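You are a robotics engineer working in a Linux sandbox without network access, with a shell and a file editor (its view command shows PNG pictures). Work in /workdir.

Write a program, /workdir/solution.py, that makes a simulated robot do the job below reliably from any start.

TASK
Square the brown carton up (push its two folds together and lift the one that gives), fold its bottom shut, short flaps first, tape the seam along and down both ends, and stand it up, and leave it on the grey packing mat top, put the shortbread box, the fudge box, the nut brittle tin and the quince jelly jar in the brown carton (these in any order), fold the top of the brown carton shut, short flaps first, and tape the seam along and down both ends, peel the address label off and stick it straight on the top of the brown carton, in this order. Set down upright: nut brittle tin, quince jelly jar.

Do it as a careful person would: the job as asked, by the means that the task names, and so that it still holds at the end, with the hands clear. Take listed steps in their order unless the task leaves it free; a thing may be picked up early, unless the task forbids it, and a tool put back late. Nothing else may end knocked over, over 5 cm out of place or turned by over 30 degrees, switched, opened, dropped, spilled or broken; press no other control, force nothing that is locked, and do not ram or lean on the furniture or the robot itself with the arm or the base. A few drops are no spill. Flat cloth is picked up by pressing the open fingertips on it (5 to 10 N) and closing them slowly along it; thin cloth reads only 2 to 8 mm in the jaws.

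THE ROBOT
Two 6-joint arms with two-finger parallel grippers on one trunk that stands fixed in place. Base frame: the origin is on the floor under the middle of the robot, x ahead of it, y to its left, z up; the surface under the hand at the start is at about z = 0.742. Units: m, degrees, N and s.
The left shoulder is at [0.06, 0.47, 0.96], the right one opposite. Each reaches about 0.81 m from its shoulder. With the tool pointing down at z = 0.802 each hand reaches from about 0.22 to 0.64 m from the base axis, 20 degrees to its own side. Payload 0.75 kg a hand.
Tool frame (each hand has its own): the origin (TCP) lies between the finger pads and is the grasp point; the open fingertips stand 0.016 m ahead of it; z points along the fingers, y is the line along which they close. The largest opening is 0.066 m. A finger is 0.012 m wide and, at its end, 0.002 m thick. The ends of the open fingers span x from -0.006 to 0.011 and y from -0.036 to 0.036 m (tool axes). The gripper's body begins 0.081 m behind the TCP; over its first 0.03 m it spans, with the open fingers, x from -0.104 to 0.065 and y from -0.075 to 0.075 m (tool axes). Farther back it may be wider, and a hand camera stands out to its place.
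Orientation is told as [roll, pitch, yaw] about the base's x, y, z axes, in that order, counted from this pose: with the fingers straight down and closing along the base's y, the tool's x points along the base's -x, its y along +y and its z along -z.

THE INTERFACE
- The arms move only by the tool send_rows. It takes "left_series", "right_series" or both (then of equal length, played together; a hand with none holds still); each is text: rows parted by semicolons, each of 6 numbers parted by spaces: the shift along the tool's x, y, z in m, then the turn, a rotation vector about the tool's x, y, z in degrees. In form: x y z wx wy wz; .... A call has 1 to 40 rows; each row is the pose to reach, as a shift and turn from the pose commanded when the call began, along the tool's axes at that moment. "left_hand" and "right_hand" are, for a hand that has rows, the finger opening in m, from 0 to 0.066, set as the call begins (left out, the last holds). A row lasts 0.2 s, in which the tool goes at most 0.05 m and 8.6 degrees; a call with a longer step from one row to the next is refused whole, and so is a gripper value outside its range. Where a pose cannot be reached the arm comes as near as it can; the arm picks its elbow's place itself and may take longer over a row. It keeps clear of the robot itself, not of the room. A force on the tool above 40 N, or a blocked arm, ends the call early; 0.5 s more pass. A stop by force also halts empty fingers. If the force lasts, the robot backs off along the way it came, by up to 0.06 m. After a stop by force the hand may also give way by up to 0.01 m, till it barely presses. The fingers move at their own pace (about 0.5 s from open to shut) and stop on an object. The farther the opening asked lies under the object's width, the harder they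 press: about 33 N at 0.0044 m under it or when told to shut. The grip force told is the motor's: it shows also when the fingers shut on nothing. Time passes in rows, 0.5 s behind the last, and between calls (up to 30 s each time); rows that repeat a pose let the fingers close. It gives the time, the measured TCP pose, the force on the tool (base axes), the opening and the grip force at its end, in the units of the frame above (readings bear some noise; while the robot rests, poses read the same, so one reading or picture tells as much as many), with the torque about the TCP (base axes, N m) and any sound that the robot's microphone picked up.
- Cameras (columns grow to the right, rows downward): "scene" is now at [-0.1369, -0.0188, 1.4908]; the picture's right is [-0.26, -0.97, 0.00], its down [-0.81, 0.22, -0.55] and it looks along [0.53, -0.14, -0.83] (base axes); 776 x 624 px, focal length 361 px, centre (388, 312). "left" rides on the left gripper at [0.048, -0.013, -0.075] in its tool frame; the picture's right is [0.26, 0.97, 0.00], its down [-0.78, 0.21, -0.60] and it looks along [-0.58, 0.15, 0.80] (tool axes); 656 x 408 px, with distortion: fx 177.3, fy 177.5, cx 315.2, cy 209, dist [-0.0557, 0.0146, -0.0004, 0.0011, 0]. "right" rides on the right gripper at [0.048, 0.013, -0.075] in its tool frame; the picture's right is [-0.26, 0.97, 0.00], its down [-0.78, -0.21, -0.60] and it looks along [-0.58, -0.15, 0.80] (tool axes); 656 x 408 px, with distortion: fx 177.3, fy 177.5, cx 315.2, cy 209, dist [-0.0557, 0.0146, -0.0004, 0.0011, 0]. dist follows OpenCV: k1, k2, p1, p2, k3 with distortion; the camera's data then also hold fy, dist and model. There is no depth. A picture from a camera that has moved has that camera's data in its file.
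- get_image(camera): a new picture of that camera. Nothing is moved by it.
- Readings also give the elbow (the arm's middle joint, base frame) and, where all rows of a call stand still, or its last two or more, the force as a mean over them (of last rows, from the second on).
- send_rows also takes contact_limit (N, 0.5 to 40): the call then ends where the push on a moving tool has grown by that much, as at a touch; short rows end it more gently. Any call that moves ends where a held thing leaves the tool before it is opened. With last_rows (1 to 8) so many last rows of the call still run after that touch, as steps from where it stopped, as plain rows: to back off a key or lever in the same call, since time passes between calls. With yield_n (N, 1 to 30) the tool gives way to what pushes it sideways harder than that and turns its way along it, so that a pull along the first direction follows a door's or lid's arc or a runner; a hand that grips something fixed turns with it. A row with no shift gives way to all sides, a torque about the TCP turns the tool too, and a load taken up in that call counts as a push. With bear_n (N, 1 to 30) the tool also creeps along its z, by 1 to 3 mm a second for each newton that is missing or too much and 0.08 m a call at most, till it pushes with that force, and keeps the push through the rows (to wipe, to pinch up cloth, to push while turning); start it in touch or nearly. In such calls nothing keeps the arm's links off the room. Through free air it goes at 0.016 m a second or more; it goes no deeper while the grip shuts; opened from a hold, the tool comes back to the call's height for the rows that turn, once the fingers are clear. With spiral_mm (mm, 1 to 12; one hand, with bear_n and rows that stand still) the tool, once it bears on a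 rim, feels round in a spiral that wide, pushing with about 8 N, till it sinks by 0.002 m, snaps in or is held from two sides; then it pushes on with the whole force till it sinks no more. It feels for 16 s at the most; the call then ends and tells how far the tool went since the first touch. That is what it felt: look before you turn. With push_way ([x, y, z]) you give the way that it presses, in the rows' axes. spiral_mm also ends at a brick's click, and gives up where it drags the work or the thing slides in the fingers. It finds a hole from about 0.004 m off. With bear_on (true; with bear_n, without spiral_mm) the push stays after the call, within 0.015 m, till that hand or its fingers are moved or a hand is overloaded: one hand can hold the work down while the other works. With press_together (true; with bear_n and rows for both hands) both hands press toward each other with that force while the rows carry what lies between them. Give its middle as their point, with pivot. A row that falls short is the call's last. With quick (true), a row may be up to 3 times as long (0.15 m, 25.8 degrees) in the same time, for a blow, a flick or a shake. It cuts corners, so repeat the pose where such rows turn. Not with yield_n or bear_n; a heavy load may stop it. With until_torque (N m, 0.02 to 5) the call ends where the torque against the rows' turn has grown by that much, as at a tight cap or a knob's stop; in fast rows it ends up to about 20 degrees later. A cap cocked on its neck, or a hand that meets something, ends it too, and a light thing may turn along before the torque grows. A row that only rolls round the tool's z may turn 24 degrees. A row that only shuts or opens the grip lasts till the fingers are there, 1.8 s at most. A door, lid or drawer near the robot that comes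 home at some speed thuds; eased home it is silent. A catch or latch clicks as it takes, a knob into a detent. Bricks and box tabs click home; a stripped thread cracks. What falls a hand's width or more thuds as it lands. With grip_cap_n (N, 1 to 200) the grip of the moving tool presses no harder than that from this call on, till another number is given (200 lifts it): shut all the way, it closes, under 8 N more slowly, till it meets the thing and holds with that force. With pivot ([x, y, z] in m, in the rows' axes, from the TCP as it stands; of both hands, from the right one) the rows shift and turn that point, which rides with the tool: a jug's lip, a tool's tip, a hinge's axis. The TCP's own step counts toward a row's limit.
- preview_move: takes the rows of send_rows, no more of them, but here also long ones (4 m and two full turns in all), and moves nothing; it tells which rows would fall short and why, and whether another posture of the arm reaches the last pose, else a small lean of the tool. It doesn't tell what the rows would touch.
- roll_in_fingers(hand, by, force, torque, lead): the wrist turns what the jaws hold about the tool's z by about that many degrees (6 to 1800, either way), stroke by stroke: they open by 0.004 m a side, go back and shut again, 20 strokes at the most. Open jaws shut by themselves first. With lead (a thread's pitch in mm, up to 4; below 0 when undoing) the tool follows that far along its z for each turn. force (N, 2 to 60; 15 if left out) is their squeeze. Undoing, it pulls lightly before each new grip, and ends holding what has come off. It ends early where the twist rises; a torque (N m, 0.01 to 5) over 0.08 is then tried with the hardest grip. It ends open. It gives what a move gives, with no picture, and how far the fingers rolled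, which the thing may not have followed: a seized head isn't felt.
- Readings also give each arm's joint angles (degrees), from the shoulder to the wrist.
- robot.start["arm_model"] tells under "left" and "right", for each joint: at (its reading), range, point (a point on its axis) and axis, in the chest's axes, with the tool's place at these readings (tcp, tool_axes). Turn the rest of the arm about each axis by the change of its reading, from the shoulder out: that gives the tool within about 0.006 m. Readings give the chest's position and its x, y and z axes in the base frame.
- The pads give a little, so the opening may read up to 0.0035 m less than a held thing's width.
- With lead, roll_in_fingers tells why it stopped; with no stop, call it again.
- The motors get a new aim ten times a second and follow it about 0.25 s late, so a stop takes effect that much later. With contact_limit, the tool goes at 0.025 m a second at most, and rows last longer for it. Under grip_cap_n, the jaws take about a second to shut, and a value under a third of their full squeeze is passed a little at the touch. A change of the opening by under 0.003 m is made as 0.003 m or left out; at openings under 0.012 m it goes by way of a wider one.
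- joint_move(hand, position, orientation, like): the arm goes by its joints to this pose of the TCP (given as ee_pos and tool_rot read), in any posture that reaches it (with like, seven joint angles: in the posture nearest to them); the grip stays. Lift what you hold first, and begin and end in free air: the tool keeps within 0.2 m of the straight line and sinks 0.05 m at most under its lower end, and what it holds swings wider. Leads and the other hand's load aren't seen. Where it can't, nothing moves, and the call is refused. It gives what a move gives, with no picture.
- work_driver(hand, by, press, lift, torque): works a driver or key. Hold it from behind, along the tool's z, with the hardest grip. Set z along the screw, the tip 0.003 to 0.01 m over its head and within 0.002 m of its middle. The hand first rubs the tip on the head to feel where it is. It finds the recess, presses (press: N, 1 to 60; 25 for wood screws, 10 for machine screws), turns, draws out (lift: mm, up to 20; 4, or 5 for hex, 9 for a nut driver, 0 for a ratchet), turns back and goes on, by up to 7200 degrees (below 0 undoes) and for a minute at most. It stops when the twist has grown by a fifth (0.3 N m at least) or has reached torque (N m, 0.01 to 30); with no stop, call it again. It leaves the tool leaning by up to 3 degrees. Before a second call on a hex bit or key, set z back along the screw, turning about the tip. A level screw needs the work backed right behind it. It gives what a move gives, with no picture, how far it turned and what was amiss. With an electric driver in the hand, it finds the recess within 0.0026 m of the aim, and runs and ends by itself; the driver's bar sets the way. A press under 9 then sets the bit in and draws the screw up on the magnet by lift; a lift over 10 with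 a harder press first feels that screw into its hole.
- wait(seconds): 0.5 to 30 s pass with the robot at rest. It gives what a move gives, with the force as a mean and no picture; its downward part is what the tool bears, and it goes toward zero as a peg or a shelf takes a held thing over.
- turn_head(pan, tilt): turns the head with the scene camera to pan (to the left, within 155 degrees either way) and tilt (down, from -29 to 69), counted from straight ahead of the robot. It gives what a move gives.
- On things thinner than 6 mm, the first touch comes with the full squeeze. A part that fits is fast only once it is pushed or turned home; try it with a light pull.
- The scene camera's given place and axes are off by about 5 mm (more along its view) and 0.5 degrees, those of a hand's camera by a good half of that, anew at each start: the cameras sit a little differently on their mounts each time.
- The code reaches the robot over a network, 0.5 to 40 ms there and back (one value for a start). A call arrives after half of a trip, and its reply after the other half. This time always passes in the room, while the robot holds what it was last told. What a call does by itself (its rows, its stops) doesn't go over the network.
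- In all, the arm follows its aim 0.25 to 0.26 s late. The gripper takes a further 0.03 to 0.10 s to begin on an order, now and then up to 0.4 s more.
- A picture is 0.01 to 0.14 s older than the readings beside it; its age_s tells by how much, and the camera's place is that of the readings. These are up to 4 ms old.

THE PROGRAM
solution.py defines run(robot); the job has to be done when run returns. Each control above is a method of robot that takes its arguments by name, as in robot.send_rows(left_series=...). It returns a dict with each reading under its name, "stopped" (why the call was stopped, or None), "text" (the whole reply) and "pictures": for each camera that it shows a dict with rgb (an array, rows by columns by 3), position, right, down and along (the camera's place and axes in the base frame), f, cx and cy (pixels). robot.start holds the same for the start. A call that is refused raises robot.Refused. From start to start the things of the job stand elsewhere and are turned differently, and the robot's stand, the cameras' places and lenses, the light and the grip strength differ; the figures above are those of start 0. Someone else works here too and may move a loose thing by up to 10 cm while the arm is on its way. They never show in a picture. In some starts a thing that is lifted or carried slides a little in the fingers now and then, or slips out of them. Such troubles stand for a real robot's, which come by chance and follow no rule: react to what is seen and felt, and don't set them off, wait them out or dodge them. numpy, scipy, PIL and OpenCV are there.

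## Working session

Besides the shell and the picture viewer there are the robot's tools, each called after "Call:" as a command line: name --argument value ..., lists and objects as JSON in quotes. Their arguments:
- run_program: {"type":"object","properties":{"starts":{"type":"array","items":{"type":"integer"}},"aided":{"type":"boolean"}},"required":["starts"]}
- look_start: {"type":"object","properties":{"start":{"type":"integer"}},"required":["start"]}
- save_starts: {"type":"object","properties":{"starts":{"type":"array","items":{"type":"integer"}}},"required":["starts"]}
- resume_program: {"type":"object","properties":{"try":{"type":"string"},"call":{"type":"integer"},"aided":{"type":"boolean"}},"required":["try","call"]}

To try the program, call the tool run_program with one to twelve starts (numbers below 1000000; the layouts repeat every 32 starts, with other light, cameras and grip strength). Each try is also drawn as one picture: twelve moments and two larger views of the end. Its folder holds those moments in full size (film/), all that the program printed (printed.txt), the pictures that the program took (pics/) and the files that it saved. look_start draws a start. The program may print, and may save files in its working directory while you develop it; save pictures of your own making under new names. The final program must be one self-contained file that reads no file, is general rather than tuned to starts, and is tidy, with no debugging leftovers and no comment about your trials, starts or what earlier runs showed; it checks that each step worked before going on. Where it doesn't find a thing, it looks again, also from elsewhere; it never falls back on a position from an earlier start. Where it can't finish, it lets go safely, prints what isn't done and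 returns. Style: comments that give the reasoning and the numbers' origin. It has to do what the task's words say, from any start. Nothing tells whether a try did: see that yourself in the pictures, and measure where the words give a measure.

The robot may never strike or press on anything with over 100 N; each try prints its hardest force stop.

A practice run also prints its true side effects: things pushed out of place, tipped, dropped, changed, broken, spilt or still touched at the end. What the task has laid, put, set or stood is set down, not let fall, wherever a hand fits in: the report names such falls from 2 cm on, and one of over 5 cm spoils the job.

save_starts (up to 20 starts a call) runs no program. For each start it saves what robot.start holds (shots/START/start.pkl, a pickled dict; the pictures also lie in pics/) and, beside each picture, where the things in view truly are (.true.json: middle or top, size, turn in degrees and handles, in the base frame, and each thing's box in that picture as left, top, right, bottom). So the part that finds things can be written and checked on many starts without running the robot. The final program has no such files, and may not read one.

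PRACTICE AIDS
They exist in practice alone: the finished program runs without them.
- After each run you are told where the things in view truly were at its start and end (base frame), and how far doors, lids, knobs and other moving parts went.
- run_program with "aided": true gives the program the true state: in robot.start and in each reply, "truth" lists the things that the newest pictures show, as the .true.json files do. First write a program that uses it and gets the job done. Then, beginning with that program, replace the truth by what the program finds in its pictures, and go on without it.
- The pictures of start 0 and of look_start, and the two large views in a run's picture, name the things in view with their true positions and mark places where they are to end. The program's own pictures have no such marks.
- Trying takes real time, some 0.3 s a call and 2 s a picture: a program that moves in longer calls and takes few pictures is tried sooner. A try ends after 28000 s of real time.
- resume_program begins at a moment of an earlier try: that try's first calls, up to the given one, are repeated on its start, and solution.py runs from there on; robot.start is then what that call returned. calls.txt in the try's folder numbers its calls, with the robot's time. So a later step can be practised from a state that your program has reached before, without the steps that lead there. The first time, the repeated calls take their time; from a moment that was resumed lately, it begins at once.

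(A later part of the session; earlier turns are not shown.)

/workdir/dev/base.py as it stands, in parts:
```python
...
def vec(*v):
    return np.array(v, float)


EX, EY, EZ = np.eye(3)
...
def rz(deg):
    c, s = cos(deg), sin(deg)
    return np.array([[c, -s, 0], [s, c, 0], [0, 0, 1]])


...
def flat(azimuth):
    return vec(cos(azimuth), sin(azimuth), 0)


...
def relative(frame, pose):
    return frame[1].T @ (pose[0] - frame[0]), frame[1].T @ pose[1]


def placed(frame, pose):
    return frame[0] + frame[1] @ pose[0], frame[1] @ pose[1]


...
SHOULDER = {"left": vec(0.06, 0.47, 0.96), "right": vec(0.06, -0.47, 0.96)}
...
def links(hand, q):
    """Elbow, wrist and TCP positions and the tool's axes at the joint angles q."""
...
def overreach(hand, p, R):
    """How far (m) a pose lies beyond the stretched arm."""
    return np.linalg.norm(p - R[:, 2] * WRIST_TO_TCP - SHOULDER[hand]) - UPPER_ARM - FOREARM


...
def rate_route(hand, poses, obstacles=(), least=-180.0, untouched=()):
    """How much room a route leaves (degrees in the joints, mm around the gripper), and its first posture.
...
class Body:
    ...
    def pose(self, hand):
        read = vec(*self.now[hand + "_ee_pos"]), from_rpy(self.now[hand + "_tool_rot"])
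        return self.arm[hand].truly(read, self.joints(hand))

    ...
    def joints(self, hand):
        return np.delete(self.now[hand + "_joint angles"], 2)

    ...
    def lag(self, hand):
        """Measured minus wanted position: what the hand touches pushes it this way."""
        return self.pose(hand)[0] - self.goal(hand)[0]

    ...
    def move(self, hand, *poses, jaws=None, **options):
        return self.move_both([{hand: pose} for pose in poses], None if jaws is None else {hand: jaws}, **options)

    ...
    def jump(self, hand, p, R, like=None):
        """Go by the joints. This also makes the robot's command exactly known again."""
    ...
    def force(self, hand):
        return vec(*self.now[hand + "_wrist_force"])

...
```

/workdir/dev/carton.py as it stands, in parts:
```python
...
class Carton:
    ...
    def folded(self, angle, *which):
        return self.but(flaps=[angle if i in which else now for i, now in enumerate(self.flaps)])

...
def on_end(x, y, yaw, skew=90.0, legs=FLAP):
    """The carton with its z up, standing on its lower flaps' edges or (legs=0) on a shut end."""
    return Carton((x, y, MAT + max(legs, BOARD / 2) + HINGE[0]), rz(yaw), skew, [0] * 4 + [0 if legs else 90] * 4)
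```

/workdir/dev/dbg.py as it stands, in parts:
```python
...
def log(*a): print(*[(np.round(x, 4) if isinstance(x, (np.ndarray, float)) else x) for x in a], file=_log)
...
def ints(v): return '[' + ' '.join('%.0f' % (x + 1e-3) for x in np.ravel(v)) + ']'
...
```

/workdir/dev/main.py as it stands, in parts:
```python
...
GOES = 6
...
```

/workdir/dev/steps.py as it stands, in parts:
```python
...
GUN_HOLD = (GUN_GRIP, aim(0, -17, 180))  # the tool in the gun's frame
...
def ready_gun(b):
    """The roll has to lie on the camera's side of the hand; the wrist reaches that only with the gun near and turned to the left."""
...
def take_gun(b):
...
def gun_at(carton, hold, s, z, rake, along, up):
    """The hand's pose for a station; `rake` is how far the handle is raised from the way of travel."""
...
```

```bash
cd /workdir && grep -B14 -A8 'STOP 120' runs/077_start8/log.txt | cut -c1-200; echo; grep -B8 -A6 'STOP 114' runs/077_start24/log.txt | cut -c1-200; echo; for s in 0 1 5 10 14 18 23 29; do echo "$s $(grep -E 'th135|held' runs/077_start$s/log.txt | grep -v STOP | cut -c1-170)"; done
```

```text
PLACE room 9 nr 0 c[487 -195 747] yaw-100 zt90 sk2 f[0 0 0 0 0 0 0 0]
r lift_the_fold room 17 [58, 62] [-10 5 142 97 46 130] 
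l pin_the_ledge room 9 [-10, 45] [73 48 66 -50 48 -8] 
#88 SEE c[485 -194 748] yaw-101 zt90 sk2 f[0 0 0 0 0 0 0 0] shown 0.22 err[1 0 1 -1 1] f[-0 0 0 0]
-1.0 -0.7 -0.7 -0.1 0.3 -0.4 0.0 0.5 -0.6 mat 0.7406 ledge 0.0028
#105 pin c[496 -194 748] yaw-104 zt90 sk2 f[-0 0 0 0 0 0 0 0] | l e[-4 -2 3] F[-5 13 18] w0
#106 SEE c[492 -197 747] yaw-104 zt90 sk2 f[0 0 0 0 0 0 0 0] shown 0.22 err[2 -1 -1 -0 -0] f[0 0 0 0]
r lift_the_fold room 17 [58, 62] [-9 3 144 98 46 129] 
#114 under 0.7416 c[498 -194 749] yaw-104 zt90 sk3 f[-0 0 0 0 0 0 0 0] | l e[-3 -3 3] F[-2 4 15] w0 r e[6 -9 1] F[-4 -4 -1] w60
#115 th10 c[499 -192 758] yaw-103 zt90 sk10 f[-0 0 0 0 0 0 0 0] | l e[-2 -3 3] F[-2 5 16] w0 r e[5 -4 1] F[2 -2 -7] w60
#116 th20 c[499 -189 772] yaw-103 zt91 sk19 f[-0 0 0 0 0 0 0 0] | l e[-2 -3 3] F[-3 6 16] w0 r e[3 -3 -0] F[-1 -0 -7] w60
#117 th40 c[502 -177 793] yaw-103 zt90 sk39 f[-0 0 0 0 0 0 0 0] | l e[-2 -3 3] F[-3 6 15] w0 r e[3 -5 -0] F[-0 -1 -6] w60
#118 SEE c[499 -181 793] yaw-104 zt90 sk40 f[0 0 0 0 0 0 0 0] shown 0.24 err[3 -1 -1 -1 0] f[1 0 0 0]
#119 th90 c[516 -121 820] yaw-103 zt90 sk89 f[-0 0 0 0 0 0 0 0] | l e[-2 -3 3] F[-2 4 14] w0 r e[4 -4 3] F[-5 -3 2] w60
STOP 120 stopped in row 9 (right hand): the force on the tool passed its limit at 40 N (the readings are from after the
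STUCK 120 square the carton up stopped in row 9 (right hand): the force on the tool passed its limit at 40 N (the readings are from after the stop); the commanded pose is now the me
#130 SEE c[508 -128 820] yaw-110 zt90 sk90 f[0 0 0 0 0 0 0 0] shown 0.22 err[2 -0 0 -0 -0] f[0 1 1 0]
#131 thing nut brittle tin [435 90 0] score 1.09 err[3 -0 0]
#131 thing quince jelly jar [473 139 0] score 0.86 err[2 -1 0]
#131 thing fudge box [331 28 79] score 0.86 err[3 1 0]
#131 thing shortbread box [346 137 144] score 0.65 err[3 0 -0]
#131 thing label feeder [603 89 337] score 0.92 err[2 -1 -0]
#131 thing tape gun [535 -546 0] score 0.86 err[-4 4 1]

#101 SEE c[491 -237 749] yaw-115 zt90 sk3 f[0 0 0 0 0 0 0 0] shown 0.25 err[-1 1 1 0 1] f[0 0 0 -0]
r lift_the_fold room 14 [58, 62] [-12 -5 155 109 42 124] 
#108 under 0.7415 c[495 -238 751] yaw-115 zt90 sk5 f[-0 0 0 0 0 0 0 0] | l e[-1 -1 3] F[-1 3 15] w0 r e[5 -4 3] F[-2 -2 -5] w60
#109 th10 c[495 -237 760] yaw-115 zt91 sk10 f[-0 0 0 0 0 0 0 0] | l e[-1 -1 3] F[-2 3 15] w0 r e[3 -2 1] F[3 -1 -7] w60
#110 th20 c[495 -234 775] yaw-115 zt93 sk18 f[-0 0 0 0 0 0 0 0] | l e[-1 -1 3] F[-2 4 15] w0 r e[1 -2 0] F[0 -0 -7] w60
#111 th40 c[502 -223 796] yaw-115 zt91 sk39 f[-1 0 0 0 0 0 0 0] | l e[-0 -1 3] F[1 2 14] w0 r e[3 -4 1] F[-2 -1 -5] w60
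#112 SEE c[502 -224 793] yaw-115 zt90 sk40 f[0 0 0 0 0 0 0 0] shown 0.24 err[1 -1 -2 -0 1] f[1 0 0 -0]
#113 th90 c[527 -172 820] yaw-115 zt90 sk88 f[-0 0 0 0 0 0 0 0] | l e[-0 -1 3] F[-1 1 15] w0 r e[3 -4 2] F[-4 -3 2] w60
STOP 114 stopped in row 9 (right hand): the force on the tool passed its limit at 46 N (the readings are from after the
STUCK 114 square the carton up stopped in row 9 (right hand): the force on the tool passed its limit at 46 N (the readings are from after the stop); the commanded pose is now the me
#124 SEE c[520 -173 820] yaw-118 zt90 sk88 f[0 0 0 0 0 0 0 0] shown 0.28 err[-2 0 -0 0 -0] f[0 0 0 -0]
#125 thing nut brittle tin [474 41 0] score 1.11 err[-1 1 0]
#125 thing quince jelly jar [394 94 0] score 1.09 err[-0 -1 0]
#125 thing fudge box [472 139 175] score 0.66 err[-2 -1 -0]
#125 thing shortbread box [312 115 77] score 0.76 err[-1 -1 0]

0 #129 th135 c[540 -42 802] yaw-107 zt87 sk134 f[-7 0 -6 11 2 0 0 0] | l e[-2 -5 4] F[-1 1 14] w0 r e[7 -9 7] F[-15 -16 14] w59
#130 held c[542 -42 802] yaw-107 zt86 sk135 f[-9 0 -5 9 2 0 0 0] | l e[-2 -5 4] F[-1 1 12] w0 r e[9 -8 7] F[-9 -11 10] w59
1 #122 th135 c[528 -73 799] yaw-106 zt90 sk134 f[-0 0 0 1 0 0 0 0] | l e[-2 -2 3] F[-3 5 17] w0 r e[4 -3 3] F[-4 -4 3] w60
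#123 held c[529 -72 798] yaw-106 zt90 sk135 f[-0 0 0 1 0 0 0 0] | l e[-2 -2 3] F[-2 4 16] w0 r e[5 -2 2] F[-3 -3 2] w60
5 #105 th135 c[523 -76 803] yaw-107 zt93 sk135 f[3 0 -1 4 0 0 -0 0] | l e[0 -2 4] F[-0 2 16] w0 r e[4 -8 4] F[-22 -20 14] w59
#106 held c[523 -75 804] yaw-107 zt93 sk135 f[3 -0 -1 4 0 0 -0 0] | l e[1 -2 4] F[-1 2 16] w0 r e[5 -8 4] F[-20 -18 14] w59
10 #100 th135 c[549 -145 805] yaw-116 zt87 sk135 f[-8 0 -8 13 3 0 0 0] | l e[-5 -3 6] F[0 -1 13] w0 r e[7 -8 7] F[-19 -15 18] w58
#101 held c[551 -144 805] yaw-116 zt86 sk135 f[-10 0 -8 13 4 0 0 0] | l e[-4 -3 6] F[1 -1 12] w0 r e[9 -8 7] F[-13 -13 13] w59
14 #109 th135 c[499 59 799] yaw-100 zt90 sk134 f[-0 0 -0 3 0 0 0 0] | l e[0 -2 3] F[-3 3 18] w0 r e[5 -4 2] F[-6 -8 6] w60
#110 held c[500 59 799] yaw-100 zt90 sk135 f[-1 0 -0 2 0 0 0 0] | l e[0 -3 3] F[-2 3 16] w0 r e[6 -4 3] F[-5 -8 6] w60
18 #115 th135 c[545 -87 799] yaw-109 zt90 sk134 f[-0 0 -0 3 0 0 0 0] | l e[1 -2 3] F[-1 4 14] w0 r e[5 -3 2] F[-4 -4 4] w60
#116 held c[545 -86 798] yaw-109 zt90 sk135 f[-0 0 -1 3 0 0 0 0] | l e[1 -2 3] F[-1 3 15] w0 r e[5 -1 1] F[-3 -2 3] w60
23 #116 th135 c[523 1 798] yaw-102 zt90 sk135 f[-0 0 0 -0 0 0 0 0] | l e[1 -2 5] F[-3 6 18] w0 r e[3 -5 2] F[-5 -7 4] w60
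#117 held c[524 2 798] yaw-102 zt90 sk135 f[-0 0 0 -0 0 0 0 0] | l e[2 -2 5] F[-1 4 17] w0 r e[5 -5 2] F[-5 -7 5] w60
29 #166 th135 c[591 -117 807] yaw-113 zt87 sk135 f[-6 0 0 1 2 0 0 0] | l e[0 -4 7] F[1 -1 13] w0 r e[7 -11 7] F[-23 -17 17] w59
#167 held c[593 -116 807] yaw-113 zt87 sk135 f[-7 0 0 1 3 0 0 0] | l e[2 -3 7] F[1 -1 14] w0 r e[9 -11 8] F[-17 -15 15] w59
```

```bash
cd /workdir && grep -B8 -A1 'STUCK 413' runs/077_start1/log.txt | cut -c1-200; echo; grep -B8 -A22 'STUCK 661' runs/077_start5/log.txt | cut -c1-200; echo; grep -B7 -A1 'STUCK 487' runs/077_start29/log.txt | cut -c1-200
```

```text
#407 thing nut brittle tin [525 76 0] score 1.09 err[-3 0 0]
#407 thing quince jelly jar [366 186 0] score 1.02 err[-2 -1 0]
#407 thing fudge box [420 75 176] score 0.94 err[-1 -0 1]
#407 thing shortbread box [507 155 175] score 0.85 err[-3 -1 0]
move left fudge box [0.4195 0.0749 0.74  ] [0.3659 0.009  0.74  ] -4.125 [-107.56227694503171, 8, 0, 0]
#410 recheck fudge box [421 75 175] score 0.38 err[0 0 0]
#411 above [385 124 758] y-3 t0 | l e[-1 0 -1] F[0 -1 2] w66
#413 grip [359 126 758] y-22 t0 | l e[0 1 -2] F[-1 2 2] w0
STUCK 413 pack the goods the left hand missed the fudge box
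#419 SEE c[498 -247 794] yaw165 zt0 sk90 f[-58 -48 -50 -40 95 91 95 92] shown 0.36 err[-1 2 -0 0 -0] f[1 3 3 17]

#647 down [456 -262 771] y76 t10 | r e[-2 -0 1] F[2 0 3] w49
#649 free [456 -262 767] y75 t0 | r e[-2 -0 0] F[0 0 -3] w57
#651 SEE c[395 -246 797] yaw165 zt0 sk94 f[-54 -52 -50 -43 90 85 88 90] shown 0.38 err[-2 1 3 -0 1] f[1 2 1 10]
--- sub 8  call 652 t 931 real 2469
move left shortbread box [0.3211 0.1645 0.74  ] [0.2638 0.0088 0.74  ] -0.375 [-98.05980150754608, 8, 0, 0]
#655 recheck shortbread box [322 163 -1] score 0.38 err[-7 19 0]
#659 above [343 118 760] y-2 t0 | l e[-1 0 -1] F[4 -4 -2] w66
#661 grip [348 137 769] y2 t68 | l e[-1 0 -1] F[0 0 2] w0
STUCK 661 pack the goods the left hand missed the shortbread box
#667 SEE c[395 -246 797] yaw165 zt0 sk94 f[-54 -52 -50 -43 90 85 88 90] shown 0.38 err[-2 1 3 -0 1] f[1 2 1 10]
#668 thing nut brittle tin [460 85 0] score 1.13 err[-0 -0 0]
#668 thing quince jelly jar [452 134 0] score 0.98 err[0 1 0]
#668 thing shortbread box [351 130 14] score 0.73 err[4 2 -0]
#668 thing label feeder [649 87 2] score 0.91 err[-1 -1 -0]
#668 thing tape gun [511 -503 14] score 0.87 err[-1 2 1]
#669 thing nut brittle tin [460 85 0] score 1.13 err[-0 -0 0]
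#669 thing quince jelly jar [452 134 0] score 0.98 err[0 1 0]
#669 thing shortbread box [351 130 14] score 0.73 err[4 2 -0]
move left shortbread box [0.3506 0.1295 0.74  ] [0.2638 0.0088 0.74  ] 13.5 [-98.05980150754608, 8, 0, 0]
#672 recheck shortbread box [348 130 13] score 0.15 err[1 2 -1]
#675 above [348 129 763] y14 t90 | l e[-0 -1 1] F[3 -5 -3] w66
#677 grip [347 131 763] y14 t90 | l e[-1 2 0] F[-0 -0 6] w39
#679 over [265 10 833] y-97 t90 | l e[-0 1 1] F[-3 6 -0] w39
STOP 681 stopped in row 7 (left hand): the force on the tool changed by as much as was asked; the commanded pose now li
#681 down [265 9 764] y-97 t90 | l e[0 0 0] F[-0 -1 1] w39
#683 free [265 10 764] y-97 t90 | l e[-1 -1 -5] F[1 -1 -4] w53
#685 thing shortbread box [270 9 83] score 0.77 err[6 0 0]
move right shortbread box [0.2696 0.0088 0.74  ] [ 0.3316 -0.2294  0.749 ] 83.25 [75.00000000000003, 0, 0, 0]
#688 recheck shortbread box [267 9 83] score 0.18 err[4 0 -0]
#691 above [265 10 764] y-97 t90 | r e[-1 -1 1] F[4 9 -2] w66
#693 grip [269 9 764] y-97 t90 | r e[-1 -2 1] F[-2 -2 3] w39

#478 free [388 -228 770] y74 t2 | r e[1 4 1] F[2 0 -3] w54
#480 SEE c[442 -249 794] yaw165 zt0 sk92 f[-52 -56 -56 -42 94 90 91 90] shown 0.36 err[-0 -1 -0 -0 -0] f[1 2 4 14]
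--- sub 8  call 481 t 735 real 1809
move left fudge box [0.4575 0.0192 0.74  ] [0.3095 0.0003 0.74  ] -12.0 [-102.945319863686, 8, 0, 0]
#484 recheck fudge box [458 18 166] score 0.20 err[9 -15 -90]
#485 above [454 33 758] y-104 t0 | l e[-1 1 -1] F[1 -2 2] w66
#487 grip [460 11 758] y-105 t0 | l e[10 1 19] F[-4 6 19] w0
STUCK 487 pack the goods the left hand missed the fudge box
#493 SEE c[442 -249 794] yaw165 zt0 sk92 f[-52 -56 -57 -42 94 90 91 90] shown 0.36 err[-0 -1 -0 -0 -0] f[1 2 3 14]
```

```bash
cd /workdir && grep 'fudge' runs/077_start29/log.txt | cut -c1-150; grep -A12 'STUCK 487' runs/077_start29/log.txt | grep -v thing | cut -c1-170; echo; sed -n '/MARK 11/,/STUCK 801/p' runs/077_start29/log.txt | cut -c1-210; echo;  sed -n '/MARK 11/,/STUCK 742/p' runs/077_start1/log.txt | cut -c1-210; for s in 1 5 10 14 18 23 24 29 0 8; do grep -h recheck runs/077_start$s/log.txt | awk '{printf "%s:%s ", substr($3,1,3), $(NF-3)}'; echo; done
```

```text
#83 thing fudge box [357 -19 95] score 0.85 err[2 -0 1]
move right fudge box [ 0.3575 -0.0188  0.74  ] [0.4495 0.0203 0.74  ] 94.5 [66.53640880049691, 20, 0, 0]
#107 recheck fudge box [357 -18 94] score 0.34 err[2 1 -0]
#123 thing fudge box [446 18 67] score 0.75 err[1 -1 0]
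#464 thing fudge box [457 19 168] score 0.52 err[9 -14 -88]
move left fudge box [0.4575 0.0192 0.74  ] [0.3095 0.0003 0.74  ] -12.0 [-102.945319863686, 8, 0, 0]
#484 recheck fudge box [458 18 166] score 0.20 err[9 -15 -90]
STUCK 487 pack the goods the left hand missed the fudge box
#494 thing fudge box [442 21 76] score 0.74 err[2 -2 1]
#495 thing fudge box [442 21 76] score 0.74 err[1 -2 1]
move right fudge box [0.4418 0.0214 0.74  ] [0.3095 0.0003 0.74  ] 75.75 [77.054680136314, 20, 0, 0]
#498 recheck fudge box [443 24 75] score 0.37 err[2 0 0]
#513 thing fudge box [308 0 76] score 0.89 err[1 0 -1]
move right fudge box [0.3082 0.0004 0.74  ] [ 0.5056 -0.2671  0.749 ] 75.75 [74.50000000000004, 0, 0, 0]
#516 recheck fudge box [309 2 77] score 0.33 err[1 1 -0]
STUCK 487 pack the goods the left hand missed the fudge box
#493 SEE c[442 -249 794] yaw165 zt0 sk92 f[-52 -56 -57 -42 94 90 91 90] shown 0.36 err[-0 -1 -0 -0 -0] f[1 2 3 14]
move right fudge box [0.4418 0.0214 0.74  ] [0.3095 0.0003 0.74  ] 75.75 [77.054680136314, 20, 0, 0]
#498 recheck fudge box [443 24 75] score 0.37 err[2 0 0]
#500 above [446 23 758] y-105 t0 | r e[-1 -0 0] F[-5 -7 0] w66

=== MARK 11 stick the label on call 748 t 1126 real 2834
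PLACE room 7 nr 0 c[454 -160 794] yaw165 zt0 sk92 f[91 89 91 90 94 90 91 90]
l steer_the_carton room 12 [70, -10] [36 24 105 -82 -48 55] 
r steer_the_carton room 14 [50, -10] [7 28 84 53 73 -105] 
#751 SEE c[461 -113 794] yaw148 zt0 sk92 f[91 89 91 90 94 90 91 90] shown 0.28 err[1 -1 0 0 -0] f[1 -1 1 0]
#753 steered c[462 -159 794] yaw167 zt0 sk93 f[90 90 90 90 90 90 90 90] | l e[5 2 -0] F[-7 11 5] w50 r e[2 -1 2] F[-4 -3 2] w50
#758 SEE c[455 -160 794] yaw166 zt0 sk94 f[86 88 91 91 94 90 91 90] shown 0.27 err[-0 -1 0 -1 2] f[-4 -2 1 1]
--- sub 11  call 759 t 1149 real 2887
l peeling room 7 [30, 0, 12, 1] [44 28 125 20 -52 81] 
l lay_the_label room 10 [28] [72 54 49 105 -56 3] 
r dab_the_label room 27 [0, 25, 0] [30 28 72 20 63 -53] 
#762 recheck label feeder [586 82 332] score 0.36 err[1 0 -0]
#770 astride [568 94 815] y-118 t0 | l e[0 1 -2] F[-2 2 -2] w30
#772 peeled [588 81 909] y-119 t43 | l e[0 -0 -3] F[1 -1 -3] w0
#777 SEE c[454 -159 794] yaw167 zt0 sk94 f[86 88 91 88 94 90 91 90] shown 0.25 err[-2 0 0 0 2] f[-4 -2 1 -2]
#780 over [471 -133 921] y-104 t35 | l e[-1 0 -2] F[4 -10 -2] w0 r e[-3 -3 -9] F[-4 -3 -0] w50
#781 laid [467 -133 855] y-104 t1 | l e[-0 -1 7] F[-5 10 7] w0 r e[-3 -2 -9] F[-2 -2 1] w50
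STOP 801 stopped (left hand): the force on the tool passed its limit at 40 N (the readings are from after the stop); th
TEXT 801 stopped (left hand): the force on the tool passed its limit at 40 N (the readings are from after the stop); the commanded pose is now the measured one
STUCK 801 stick the label on stopped (left hand): the force on the tool passed its limit at 40 N (the readings are from after the stop); the commanded pose is now the measured one

=== MARK 11 stick the label on call 717 t 1101 real 2740
PLACE room 3 nr 0 c[511 -130 794] yaw155 zt0 sk91 f[91 90 94 90 95 91 95 92]
l steer_the_carton room 14 [50, 0] [44 18 100 58 29 -77] 
r steer_the_carton room 13 [50, -10] [7 28 85 53 73 -105] 
#720 SEE c[458 -112 794] yaw148 zt0 sk91 f[94 90 94 90 95 91 95 92] shown 0.29 err[-1 -1 0 0 0] f[4 0 3 0]
#722 steered c[511 -128 794] yaw157 zt0 sk91 f[90 90 90 90 90 90 90 90] | l e[-1 -0 -1] F[-9 11 5] w51 r e[2 -1 3] F[-3 -5 1] w51
#727 SEE c[509 -129 794] yaw158 zt0 sk91 f[90 90 94 90 95 91 95 92] shown 0.27 err[-2 -0 1 1 0] f[-0 0 3 0]
--- sub 11  call 728 t 1121 real 2788
l peeling room 11 [45, 20, 12, 1] [55 47 84 87 -69 35] 
l lay_the_label room 0 [22] [68 64 34 101 -66 -2] <- q2 at 6/10
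r dab_the_label room 25 [0, 25, 0] [30 41 50 16 70 -41] 
#731 recheck label feeder [666 146 -3] score 0.35 err[-1 -0 -0]
#734 astride [640 149 815] y-93 t0 | l e[-0 -1 -0] F[-5 5 3] w30
#736 peeled [655 150 904] y-94 t55 | l e[-1 -1 -2] F[1 -1 -3] w0
#741 SEE c[515 -130 794] yaw158 zt0 sk86 f[91 90 95 90 95 91 95 92] shown 0.17 err[3 -1 0 1 -5] f[1 0 5 0]
#742 SEE c[525 -1 794] yaw179 zt0 sk94 f[90 90 96 90 95 91 95 92] shown 0.26 err[14 128 0 22 3] f[-0 0 6 0]
STUCK 742 stick the label on the carton is not where it was
qui:0.17 tap:0.27 tap:0.20 fud:0.38 sho:0.36 sho:0.36 qui:0.19 fud:0.38 fud:0.30 qui:0.22 nut:0.42 nut:0.42 tap:0.21 lab:0.35 
tap:0.24 tap:0.21 tap:0.22 tap:0.19 fud:0.31 sho:0.38 sho:0.15 sho:0.18 nut:0.44 nut:0.30 qui:0.17 qui:0.20 tap:0.22 lab:0.36 tap:0.27 
tap:0.21 fud:0.33 sho:0.37 sho:0.35 nut:0.40 qui:0.20 qui:0.16 tap:0.17 lab:0.35 tap:0.27 
tap:0.19 tap:0.19 tap:0.19 tap:0.19 
tap:0.19 
tap:0.28 tap:0.19 
fud:0.36 tap:0.28 tap:0.21 fud:0.36 fud:0.35 sho:0.34 sho:0.38 nut:0.42 qui:0.18 tap:0.19 tap:0.27 tap:0.21 tap:0.21 
nut:0.30 fud:0.34 tap:0.17 sho:0.38 fud:0.20 fud:0.37 fud:0.33 qui:0.17 nut:0.45 nut:0.41 tap:0.19 lab:0.36 
tap:0.29 tap:0.25 fud:0.36 fud:0.33 sho:0.35 sho:0.37 nut:0.40 qui:0.24 
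nut:0.35 tap:0.26 tap:0.19 
```

```bash
cd /workdir && grep -B12 -A3 'STUCK 518' runs/077_start0/log.txt | cut -c1-170; ls runs/077_start0/views | sed -n '/051[0-9]/p' | head; ls runs/077_start29/views | grep -E '0464|0484|080'; ls runs/077_start1/views | grep -E '074'; python3 tmp/V.py '077_start0/views/0518_stuck*' '077_start29/views/0464_thing_fud*' '077_start1/views/0741_carton*' '077_start29/views/0801_stuck*' '077_start29/views/0802_stuck*' '077_start0/views/0519_stuck*'
```

```text
#494 recheck quince jelly jar [448 229 0] score 0.24 err[-1 -0 0]
#495 above [450 231 769] y-153 t0 | l e[0 1 -0] F[1 -0 3] w66
#497 grip [450 231 769] y-153 t0 | l e[-0 1 -0] F[-0 1 10] w47
#499 over [267 -5 841] y172 t1 | l e[1 -1 0] F[-2 6 -2] w47
#501 down [268 -5 771] y172 t0 | l e[2 -0 4] F[-1 1 7] w47
#503 free [268 -5 770] y172 t0 | l e[2 -1 2] F[1 -2 -3] w55
#505 thing quince jelly jar [658 6 0] score 0.29 err[391 12 0]
#508 thing quince jelly jar [336 -390 0] score 0.32 err[69 -383 0]
#511 thing quince jelly jar [642 7 0] score 0.29 err[375 13 0]
#512 thing quince jelly jar [631 -128 0] score 0.30 err[364 -121 0]
#515 thing quince jelly jar [337 -392 0] score 0.31 err[70 -385 0]
#518 thing quince jelly jar [643 8 0] score 0.29 err[376 14 0]
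STUCK 518 pack the goods the quince jelly jar is not to be seen
#520 SEE c[397 -247 794] yaw165 zt0 sk90 f[-57 -53 -50 -43 94 90 90 90] shown 0.36 err[-2 0 -0 -1 -0] f[0 2 3 14]
#521 thing quince jelly jar [642 9 0] score 0.27 err[375 16 0]
#521 thing label feeder [558 148 -0] score 0.92 err[3 -2 -0]
0511_thing_qui.pkl
0512_thing_qui.pkl
0515_thing_qui.pkl
0518_thing_qui.pkl
0519_stuck_scene.pkl
0464_thing_fud.pkl
0464_thing_nut.pkl
0464_thing_qui.pkl
0464_thing_sho.pkl
0484_recheck_fud.pkl
0802_stuck_scene.pkl
0741_carton.pkl
0742_carton.pkl
0743_stuck_scene.pkl
```

View /workdir/tmp/m.png

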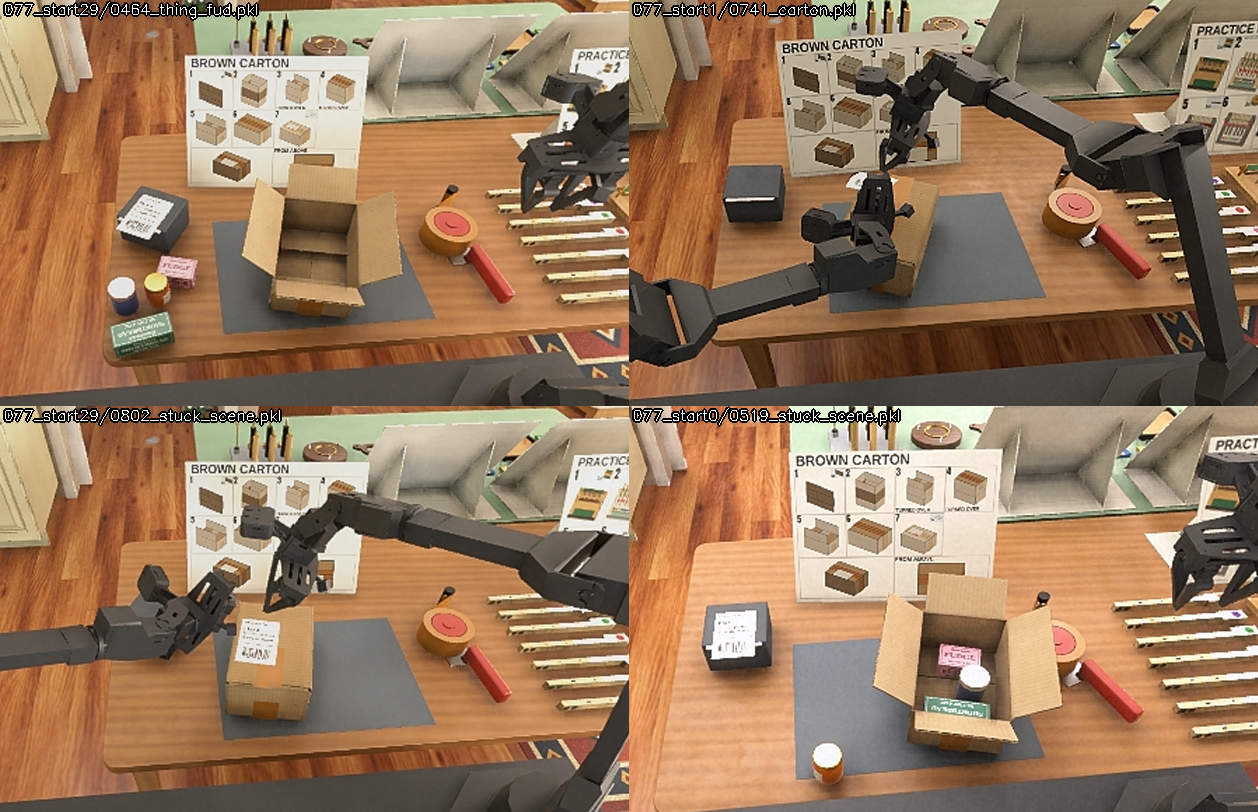

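```bash
cd /workdir && ls runs/077_start29 | grep -v mark_ ; sed -n '797,803p' runs/077_start29/calls.txt | cut -c1-420; tail -12 runs/077_start29/printed.txt | cut -c1-300; grep -A14 'STUCK 801' runs/077_start29/log.txt | cut -c1-160; ls runs/077_start29/pics | tail -5
```

```text
calls.txt
film
film.png
log.txt
pics
printed.txt
solution.py
views
797 1202.5 s send_rows
798 1204.5 s send_rows
799 1205.8 s send_rows
800 1207.0 s send_rows
801 1208.8 s joint_move
802 1208.8 s get_image
803 1210.0 s send_rows
Could not pack the goods: the left hand missed the fudge box.
Could not stick the label on: stopped (left hand): the force on the tool passed its limit at 40 N (the readings are from after the stop); the commanded pose is now the measured one.
Could not stick the label on: the label feeder is not to be seen.
Could not stick the label on: the label feeder is not to be seen.
STUCK 801 stick the label on stopped (left hand): the force on the tool passed its limit at 40 N (the readings are from after the stop); the commanded pose is n
#811 SEE c[457 -160 794] yaw166 zt0 sk92 f[89 88 91 86 94 90 91 90] shown 0.27 err[1 -1 0 -0 -1] f[-1 -2 1 -4]
#812 thing label feeder [325 -107 181] score 0.24 err[-160 30 15]
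#812 thing tape gun [518 -564 7] score 0.89 err[-2 1 1]
#815 thing label feeder [366 -110 91] score 0.20 err[-118 27 -75]
#818 thing label feeder [325 -105 180] score 0.26 err[-160 32 14]
#819 thing label feeder [324 -108 180] score 0.23 err[-160 29 14]
#822 thing label feeder [366 -110 92] score 0.20 err[-118 27 -74]
#825 thing label feeder [325 -104 180] score 0.26 err[-160 33 14]
STUCK 825 stick the label on the label feeder is not to be seen
#827 SEE c[457 -161 794] yaw166 zt0 sk92 f[89 88 91 86 94 90 91 90] shown 0.28 err[1 -2 -0 -0 -1] f[-1 -2 1 -4]
#828 thing label feeder [325 -108 181] score 0.23 err[-160 29 15]
#828 thing tape gun [519 -564 6] score 0.89 err[-2 1 0]
#831 thing label feeder [366 -110 92] score 0.20 err[-118 27 -74]
#834 thing label feeder [325 -104 180] score 0.27 err[-160 33 14]
873_scene.png
876_scene.json
876_scene.png
878_scene.json
878_scene.png
```

```bash
cd /workdir && grep ' st \|pressed\|torn' runs/077_start10/log.txt | head -31 | cut -c1-150; echo; for s in 0 1 5 24 29; do grep ' st \|pressed\|torn' runs/077_start$s/log.txt | head -31 | tail -8 | cut -c1-130; echo; done; grep -n 'rake\|path\|near' old/e17.py | head -12
```

```text
#228 st [-166 50 105 0 0] [-164 -7 52 106 2] [-164 -10 50 106 2] m0.97 F[10 1 -4] 
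#231 st [-138 -50 118 0 0] [-139 -7 -50 118 2] [-139 -5 -51 118 1] m0.94 F[-8 -1 -2] 
#233 st [-126 -50 118 4 1] [-128 -1 -54 117 0] [-126 -3 -54 117 0] m0.94 F[12 -0 -9] 
#235 st [-126 -50 118 8 2] [-129 5 -54 111 -0] [-128 4 -55 111 -0] m0.92 F[12 -1 -8] 
#237 st [-126 -35 118 8 2] [-129 1 -40 111 2] [-127 1 -41 111 2] m0.89 F[12 -0 -9] rip
#239 st [-126 -20 118 8 2] [-128 2 -24 111 2] [-128 2 -27 111 2] m0.89 F[5 -2 -9] 
#241 st [-126 -5 118 8 2] [-128 2 -10 111 2] [-128 1 -12 111 2] m0.89 F[6 -2 -9] 
#243 st [-130 4 116 0 0] [-140 6 -2 113 0] [-139 5 -4 113 0] m0.91 F[-7 -1 -4] 
#245 st [-120 19 105 0 0] [-122 1 15 105 0] [-122 2 12 104 0] m0.90 F[10 2 -6] 
#247 st [-106 19 62 0 0] [-104 -3 14 63 1] [-106 -1 14 63 -0] m0.91 F[6 2 -5] 
#249 st [-106 13 62 1 -6] [-104 -2 14 62 0] [-106 -4 13 61 0] m0.92 F[6 1 -1] rip
#251 st [-106 13 62 1 -10] [-101 -8 14 61 2] [-104 -5 14 60 1] m0.91 F[6 2 2] 
#253 st [-81 13 62 1 -10] [-77 -10 14 61 2] [-79 -7 14 60 1] m0.92 F[6 1 2] rip
#255 st [-55 13 62 1 -10] [-52 -7 14 61 2] [-53 -5 14 61 1] m0.93 F[7 1 1] rip
#257 st [-30 13 62 1 -10] [-28 -6 14 61 2] [-29 -5 14 61 1] m0.93 F[6 2 1] rip
#261 st [0 13 57 1 -10] [3 -4 15 55 1] [1 -4 13 55 0] m0.96 F[4 2 3] rip
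#263 st [30 13 52 1 -10] [34 -6 15 51 1] [34 -7 13 51 1] m0.95 F[4 2 2] rip, rip
#265 st [60 13 47 1 -10] [62 -9 15 45 2] [62 -8 13 45 1] m0.94 F[3 3 3] rip
#267 st [85 13 43 1 -10] [86 -7 14 40 1] [84 -7 14 39 1] m0.93 F[1 -0 4] rip
#269 st [108 13 40 1 -10] [108 -7 14 37 1] [106 -7 14 36 1] m0.92 F[2 1 6] rip
#271 pressed c[454 -166 868] yaw-28 zt0 sk87 f[91 100 91 100 1 -1 1 0] | l e[4 3 5] F[-5 3 16] w0 r e[1 -1 2] F[1 1 5] w22
#273 st [114 17 36 0 0] [117 0 17 37 0] [115 -0 17 36 -0] m0.94 F[1 2 -10] 
#275 st [135 17 36 0 0] [138 -1 17 37 1] [139 -2 15 37 1] m0.94 F[1 0 -10] 
#277 st [133 -6 36 0 0] [138 -4 -5 37 1] [138 -6 -7 37 1] m0.94 F[1 -0 -1] 
#279 st [127 -6 36 -4 0] [127 -7 -7 38 2] [128 -8 -10 38 1] m0.93 F[-1 2 -10] 
#281 st [127 -8 36 -8 0] [127 -10 -17 43 2] [126 -8 -18 43 1] m0.95 F[-3 2 -8] 
#283 st [127 -20 36 -8 -2] [127 -13 -31 44 3] [127 -10 -33 43 2] m0.95 F[-2 2 -0] 
#285 st [127 -35 36 -8 -2] [127 -12 -47 44 3] [128 -11 -49 44 2] m0.95 F[-2 2 -1] 
#287 st [127 -50 36 -8 -2] [127 -11 -62 45 3] [126 -10 -63 44 2] m0.95 F[-1 2 -1] 
#289 torn c[454 -166 868] yaw-28 zt0 sk87 f[91 100 91 100 1 -1 1 0] | l e[4 3 5] F[-2 2 15] w0 r e[-1 1 4] F[2 5 -4] w23
#623 st [-166 50 105 0 0] [-163 -6 52 106 2] [-164 -6 50 105 2] m0.95 F[1 1 -9] 

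#308 st [135 17 36 0 0] [142 -1 13 38 1] [140 -8 11 38 2] m0.93 F[1 -1 -7] 
#310 st [133 -6 36 0 0] [138 -1 -8 38 1] [137 -8 -11 37 2] m0.93 F[-0 1 -2] 
#312 st [127 -6 36 -4 0] [128 -3 -13 38 2] [127 -10 -15 38 3] m0.93 F[-2 7 -8] rip
#314 st [127 -8 36 -8 0] [127 -3 -16 42 1] [126 -10 -19 42 2] m0.93 F[-3 6 -7] 
#316 st [127 -20 36 -8 -2] [127 -7 -35 44 2] [127 -13 -39 44 3] m0.91 F[-3 2 -1] rip
#318 st [127 -35 36 -8 -2] [128 -9 -51 44 2] [126 -15 -53 44 3] m0.92 F[-3 2 -0] 
#320 st [127 -50 36 -8 -2] [127 -9 -64 44 2] [125 -15 -65 43 3] m0.92 F[-3 2 -1] 
#322 torn c[451 -103 868] yaw-27 zt0 sk89 f[91 104 91 99 -1 0 1 0] | l e[-0 1 4] F[0 0 18] w0 r e[-0 3 3] F[1 5 -3] w23

#301 st [133 -6 36 0 0] [141 -3 -7 39 2] [139 -2 -7 37 1] m0.97 F[1 0 -1] 
#303 st [127 -6 36 -4 0] [125 -5 -8 39 2] [123 -8 -9 38 2] m0.97 F[-1 3 -10] 
#305 st [127 -8 36 -8 0] [124 -7 -10 42 2] [122 -6 -10 40 1] m0.96 F[-2 2 -9] 
#307 st [127 -20 36 -8 -2] [124 -9 -28 42 3] [123 -9 -28 41 2] m0.97 F[-1 2 -1] 
#309 st [127 -35 36 -8 -2] [124 -12 -44 43 4] [122 -11 -43 41 3] m0.97 F[-1 2 -0] 
#311 st [127 -50 36 -8 -2] [124 -10 -58 43 3] [122 -10 -58 41 3] m0.97 F[-3 1 -1] 
#313 torn c[442 -108 868] yaw-22 zt0 sk89 f[91 104 91 100 1 0 2 0] | l e[0 1 4] F[-0 1 16] w0 r e[1 2 4] F[3 4 -4] w22
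#638 st [-166 50 105 0 0] [-163 -3 53 106 1] [-162 -4 51 105 1] m0.98 F[2 0 -8] 

#287 st [133 -6 36 0 0] [139 -4 -7 38 2] [136 -17 -6 38 5] m0.93 F[-0 1 -0] 
#289 st [127 -6 36 -4 0] [117 -7 -8 38 2] [113 -20 -6 37 5] m0.92 F[2 6 -8] 
#291 st [127 -8 36 -8 0] [96 -11 -4 37 2] [94 -24 -3 36 5] m0.93 F[1 4 -7] 
#293 st [127 -20 36 -8 -2] [96 -10 -19 37 2] [95 -23 -18 37 5] m0.92 F[0 1 -0] 
#295 st [127 -35 36 -8 -2] [99 -9 -34 37 2] [96 -23 -33 37 5] m0.93 F[-0 -0 -1] 
#297 st [127 -50 36 -8 -2] [97 -13 -50 37 2] [94 -26 -48 37 5] m0.93 F[1 0 -1] 
#299 torn c[473 -153 868] yaw-31 zt0 sk87 f[53 104 53 104 -0 0 -1 1] | l e[-2 12 -34] F[-0 2 1] w0 r e[0 3 3] F[2 5 -5] w22
#360 st [-166 50 105 0 0] [-165 -6 50 106 2] [-164 -19 47 106 10] m0.89 F[12 2 -5] 

#313 st [133 -6 36 0 0] [140 -2 -7 38 1] [141 -1 -7 38 1] m0.95 F[0 1 -1] 
#315 st [127 -6 36 -4 0] [127 -5 -9 39 2] [127 -3 -10 38 1] m0.95 F[-1 6 -9] 
#317 st [127 -8 36 -8 0] [124 -1 -18 43 1] [125 -1 -17 43 1] m0.95 F[-1 7 -8] 
#319 st [127 -20 36 -8 -2] [124 -9 -36 45 4] [124 -9 -36 44 4] m0.94 F[-2 1 -2] 
#321 st [127 -35 36 -8 -2] [124 -11 -51 45 4] [124 -11 -51 44 4] m0.95 F[-1 2 -4] 
#323 st [127 -50 36 -8 -2] [124 -11 -66 45 4] [125 -11 -66 45 4] m0.95 F[-1 2 -1] 
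#325 torn c[430 -91 868] yaw-26 zt1 sk89 f[91 100 91 99 0 0 2 0] | l e[2 2 5] F[-2 1 15] w0 r e[-1 3 2] F[1 6 -5] w23
#611 st [-166 50 105 0 0] [-166 -6 50 105 2] [-165 -6 50 105 2] m0.94 F[-5 -1 -2] 

#352 st [133 -6 36 0 0] [136 -2 -7 38 2] [138 1 -8 38 1] m0.90 F[0 1 -1] 
#354 st [127 -6 36 -4 0] [128 -5 -8 39 2] [129 -2 -9 39 1] m0.90 F[-2 2 -10] 
#356 st [127 -8 36 -8 0] [128 -13 -15 44 3] [127 -6 -16 42 0] m0.90 F[-4 2 -9] 
#358 st [127 -20 36 -8 -2] [128 -11 -30 44 4] [129 -4 -32 43 1] m0.90 F[-6 -3 -1] 
#360 st [127 -35 36 -8 -2] [129 -11 -49 45 4] [128 -5 -50 44 1] m0.89 F[-2 3 -0] 
#362 st [127 -50 36 -8 -2] [129 -14 -64 45 5] [128 -8 -65 44 2] m0.90 F[-1 2 0] 
#364 torn c[459 -169 868] yaw-22 zt0 sk87 f[91 99 91 104 -1 -0 1 0] | l e[4 3 5] F[-2 2 14] w0 r e[2 0 4] F[3 4 -4] w23
#669 st [-166 50 105 0 0] [-163 -12 44 106 4] [-162 -9 42 105 2] m0.69 F[10 3 -7] 

7:    def at(s, z, rake, n=0):
8:        p, R = gun_pose(top + s * t + z * EZ, t, rake)
14:        r = g[0] + g[1] @ ROLLER - top; log('#%d s%.3f y%.3f z%.4f rake %.0f lean %.1f skew %.1f' % (b.robot.n, r @ t, r @ left, r[2], math.degrees(math.atan2(-g[1][2, 0], -g[1][:, 0] @ t)), math.degrees(g[1][2, 2]), math.degrees(g[1][:, 2] @ t)), (1000 * b.lag('right')).round(), b.force('right').round(), '' if FAKE else true_box().centre.round(3))
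```

```bash
cd /workdir && cat > dev/x3.py <<'EOF'
def load_(q, gun):
    e, w, p, R = links("right", q); ax = rz(q[0])[:, 1]; S = SHOULDER["right"]
    return np.cross(EZ, w + R[:, 2] * 0.1 + 0.6 * w + 1.2 * e - 2.8 * S + 0.58 * (gun - S)) @ ax
def stall_test(b):
    ready_gun(b); gun = take_gun(b); hold = GUN_HOLD
    first = True
    for d in np.arange(-0.07, 0.09, 0.0125):
        c = on_end(*(vec(0.44, -0.12) + d * flat(30)[:2]), -38, 89).folded(90, 0, 1, 2, 3)
        lo, hi = (gun_at(c, hold, -0.1265, z, 118, 0, 0)[:2] for z in (-0.045, 0.0))
        if overreach("right", *lo) > -0.004: log('end of reach'); break
        if first:
            q = rate_route("right", [hi, lo])[1]; b.jump("right", *hi, like=q); first = False
        try:
            b.move("right", hi, lo, step=0.012)
            z0 = b.pose("right")[0][2]; q0 = b.joints("right")
            L = load_(q0, placed(b.pose("right"), relative(hold, (np.zeros(3), np.eye(3))))[0])
            b.move("right", hi, step=0.008)
            log('load %.2f' % L, 'rise %.0f' % (1000 * (b.pose("right")[0][2] - z0)), 'dq2 %.1f' % (b.joints("right")[1] - q0[1]), 'e', ints(1000 * b.lag("right")), 'F', ints(b.force("right")), ints(q0))
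            if b.pose("right")[0][2] - z0 < 0.01: break
        except Stuck as e: log('load %.2f' % L, 'stuck', str(e)[:80]); break
STAGES = (STAGES[0], ("stall", stall_test)); GOES = 1
EOF
./mk 99 x3 && ./fk 8 && cat tmp/fake/8/log.txt | tail -16 | cut -c1-120
```

```text
8: fake 8 ok: calls 52 time 83  | mv 0 carry 0 drag 0 low:  
c[445 -248 748] yaw-79 zt90 sk2 f[0 0 0 0 0 0 0 0]
=== MARK 1 stall call 3 t 4 real 0
load 1.19 rise 45 dq2 -6.1 e [-0 0 0] F [0 1 -0] [5 25 114 -40 -73 55]
load 1.22 rise 45 dq2 -5.9 e [-0 0 0] F [0 1 -0] [6 26 111 -39 -71 55]
load 1.26 rise 45 dq2 -5.8 e [-0 0 0] F [0 1 -0] [6 28 109 -39 -70 56]
load 1.29 rise 45 dq2 -5.6 e [-0 0 0] F [0 1 -0] [7 29 106 -38 -68 56]
load 1.33 rise 45 dq2 -5.4 e [-0 0 0] F [0 1 -0] [8 31 103 -38 -67 57]
load 1.36 rise 45 dq2 -5.3 e [-0 0 0] F [0 1 -0] [8 32 100 -38 -65 57]
load 1.39 rise 45 dq2 -5.1 e [-0 0 0] F [0 1 -0] [9 34 96 -38 -64 58]
load 1.43 rise 45 dq2 -5.0 e [-0 0 0] F [0 1 -0] [10 36 93 -38 -62 59]
load 1.46 rise 45 dq2 -4.8 e [-0 0 0] F [0 1 -0] [10 37 90 -38 -61 60]
load 1.50 rise 45 dq2 -4.7 e [-0 0 0] F [0 1 -0] [11 39 86 -38 -59 61]
load 1.53 rise 45 dq2 -4.5 e [-0 0 0] F [0 1 -0] [11 41 82 -38 -58 61]
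load 1.57 rise 45 dq2 -4.4 e [-0 0 0] F [0 1 -0] [12 43 78 -39 -56 63]
load 1.60 rise 45 dq2 -4.3 e [-0 0 0] F [0 1 -0] [12 45 74 -39 -54 64]
=== MARK 2  call 52 t 83 real 0
```

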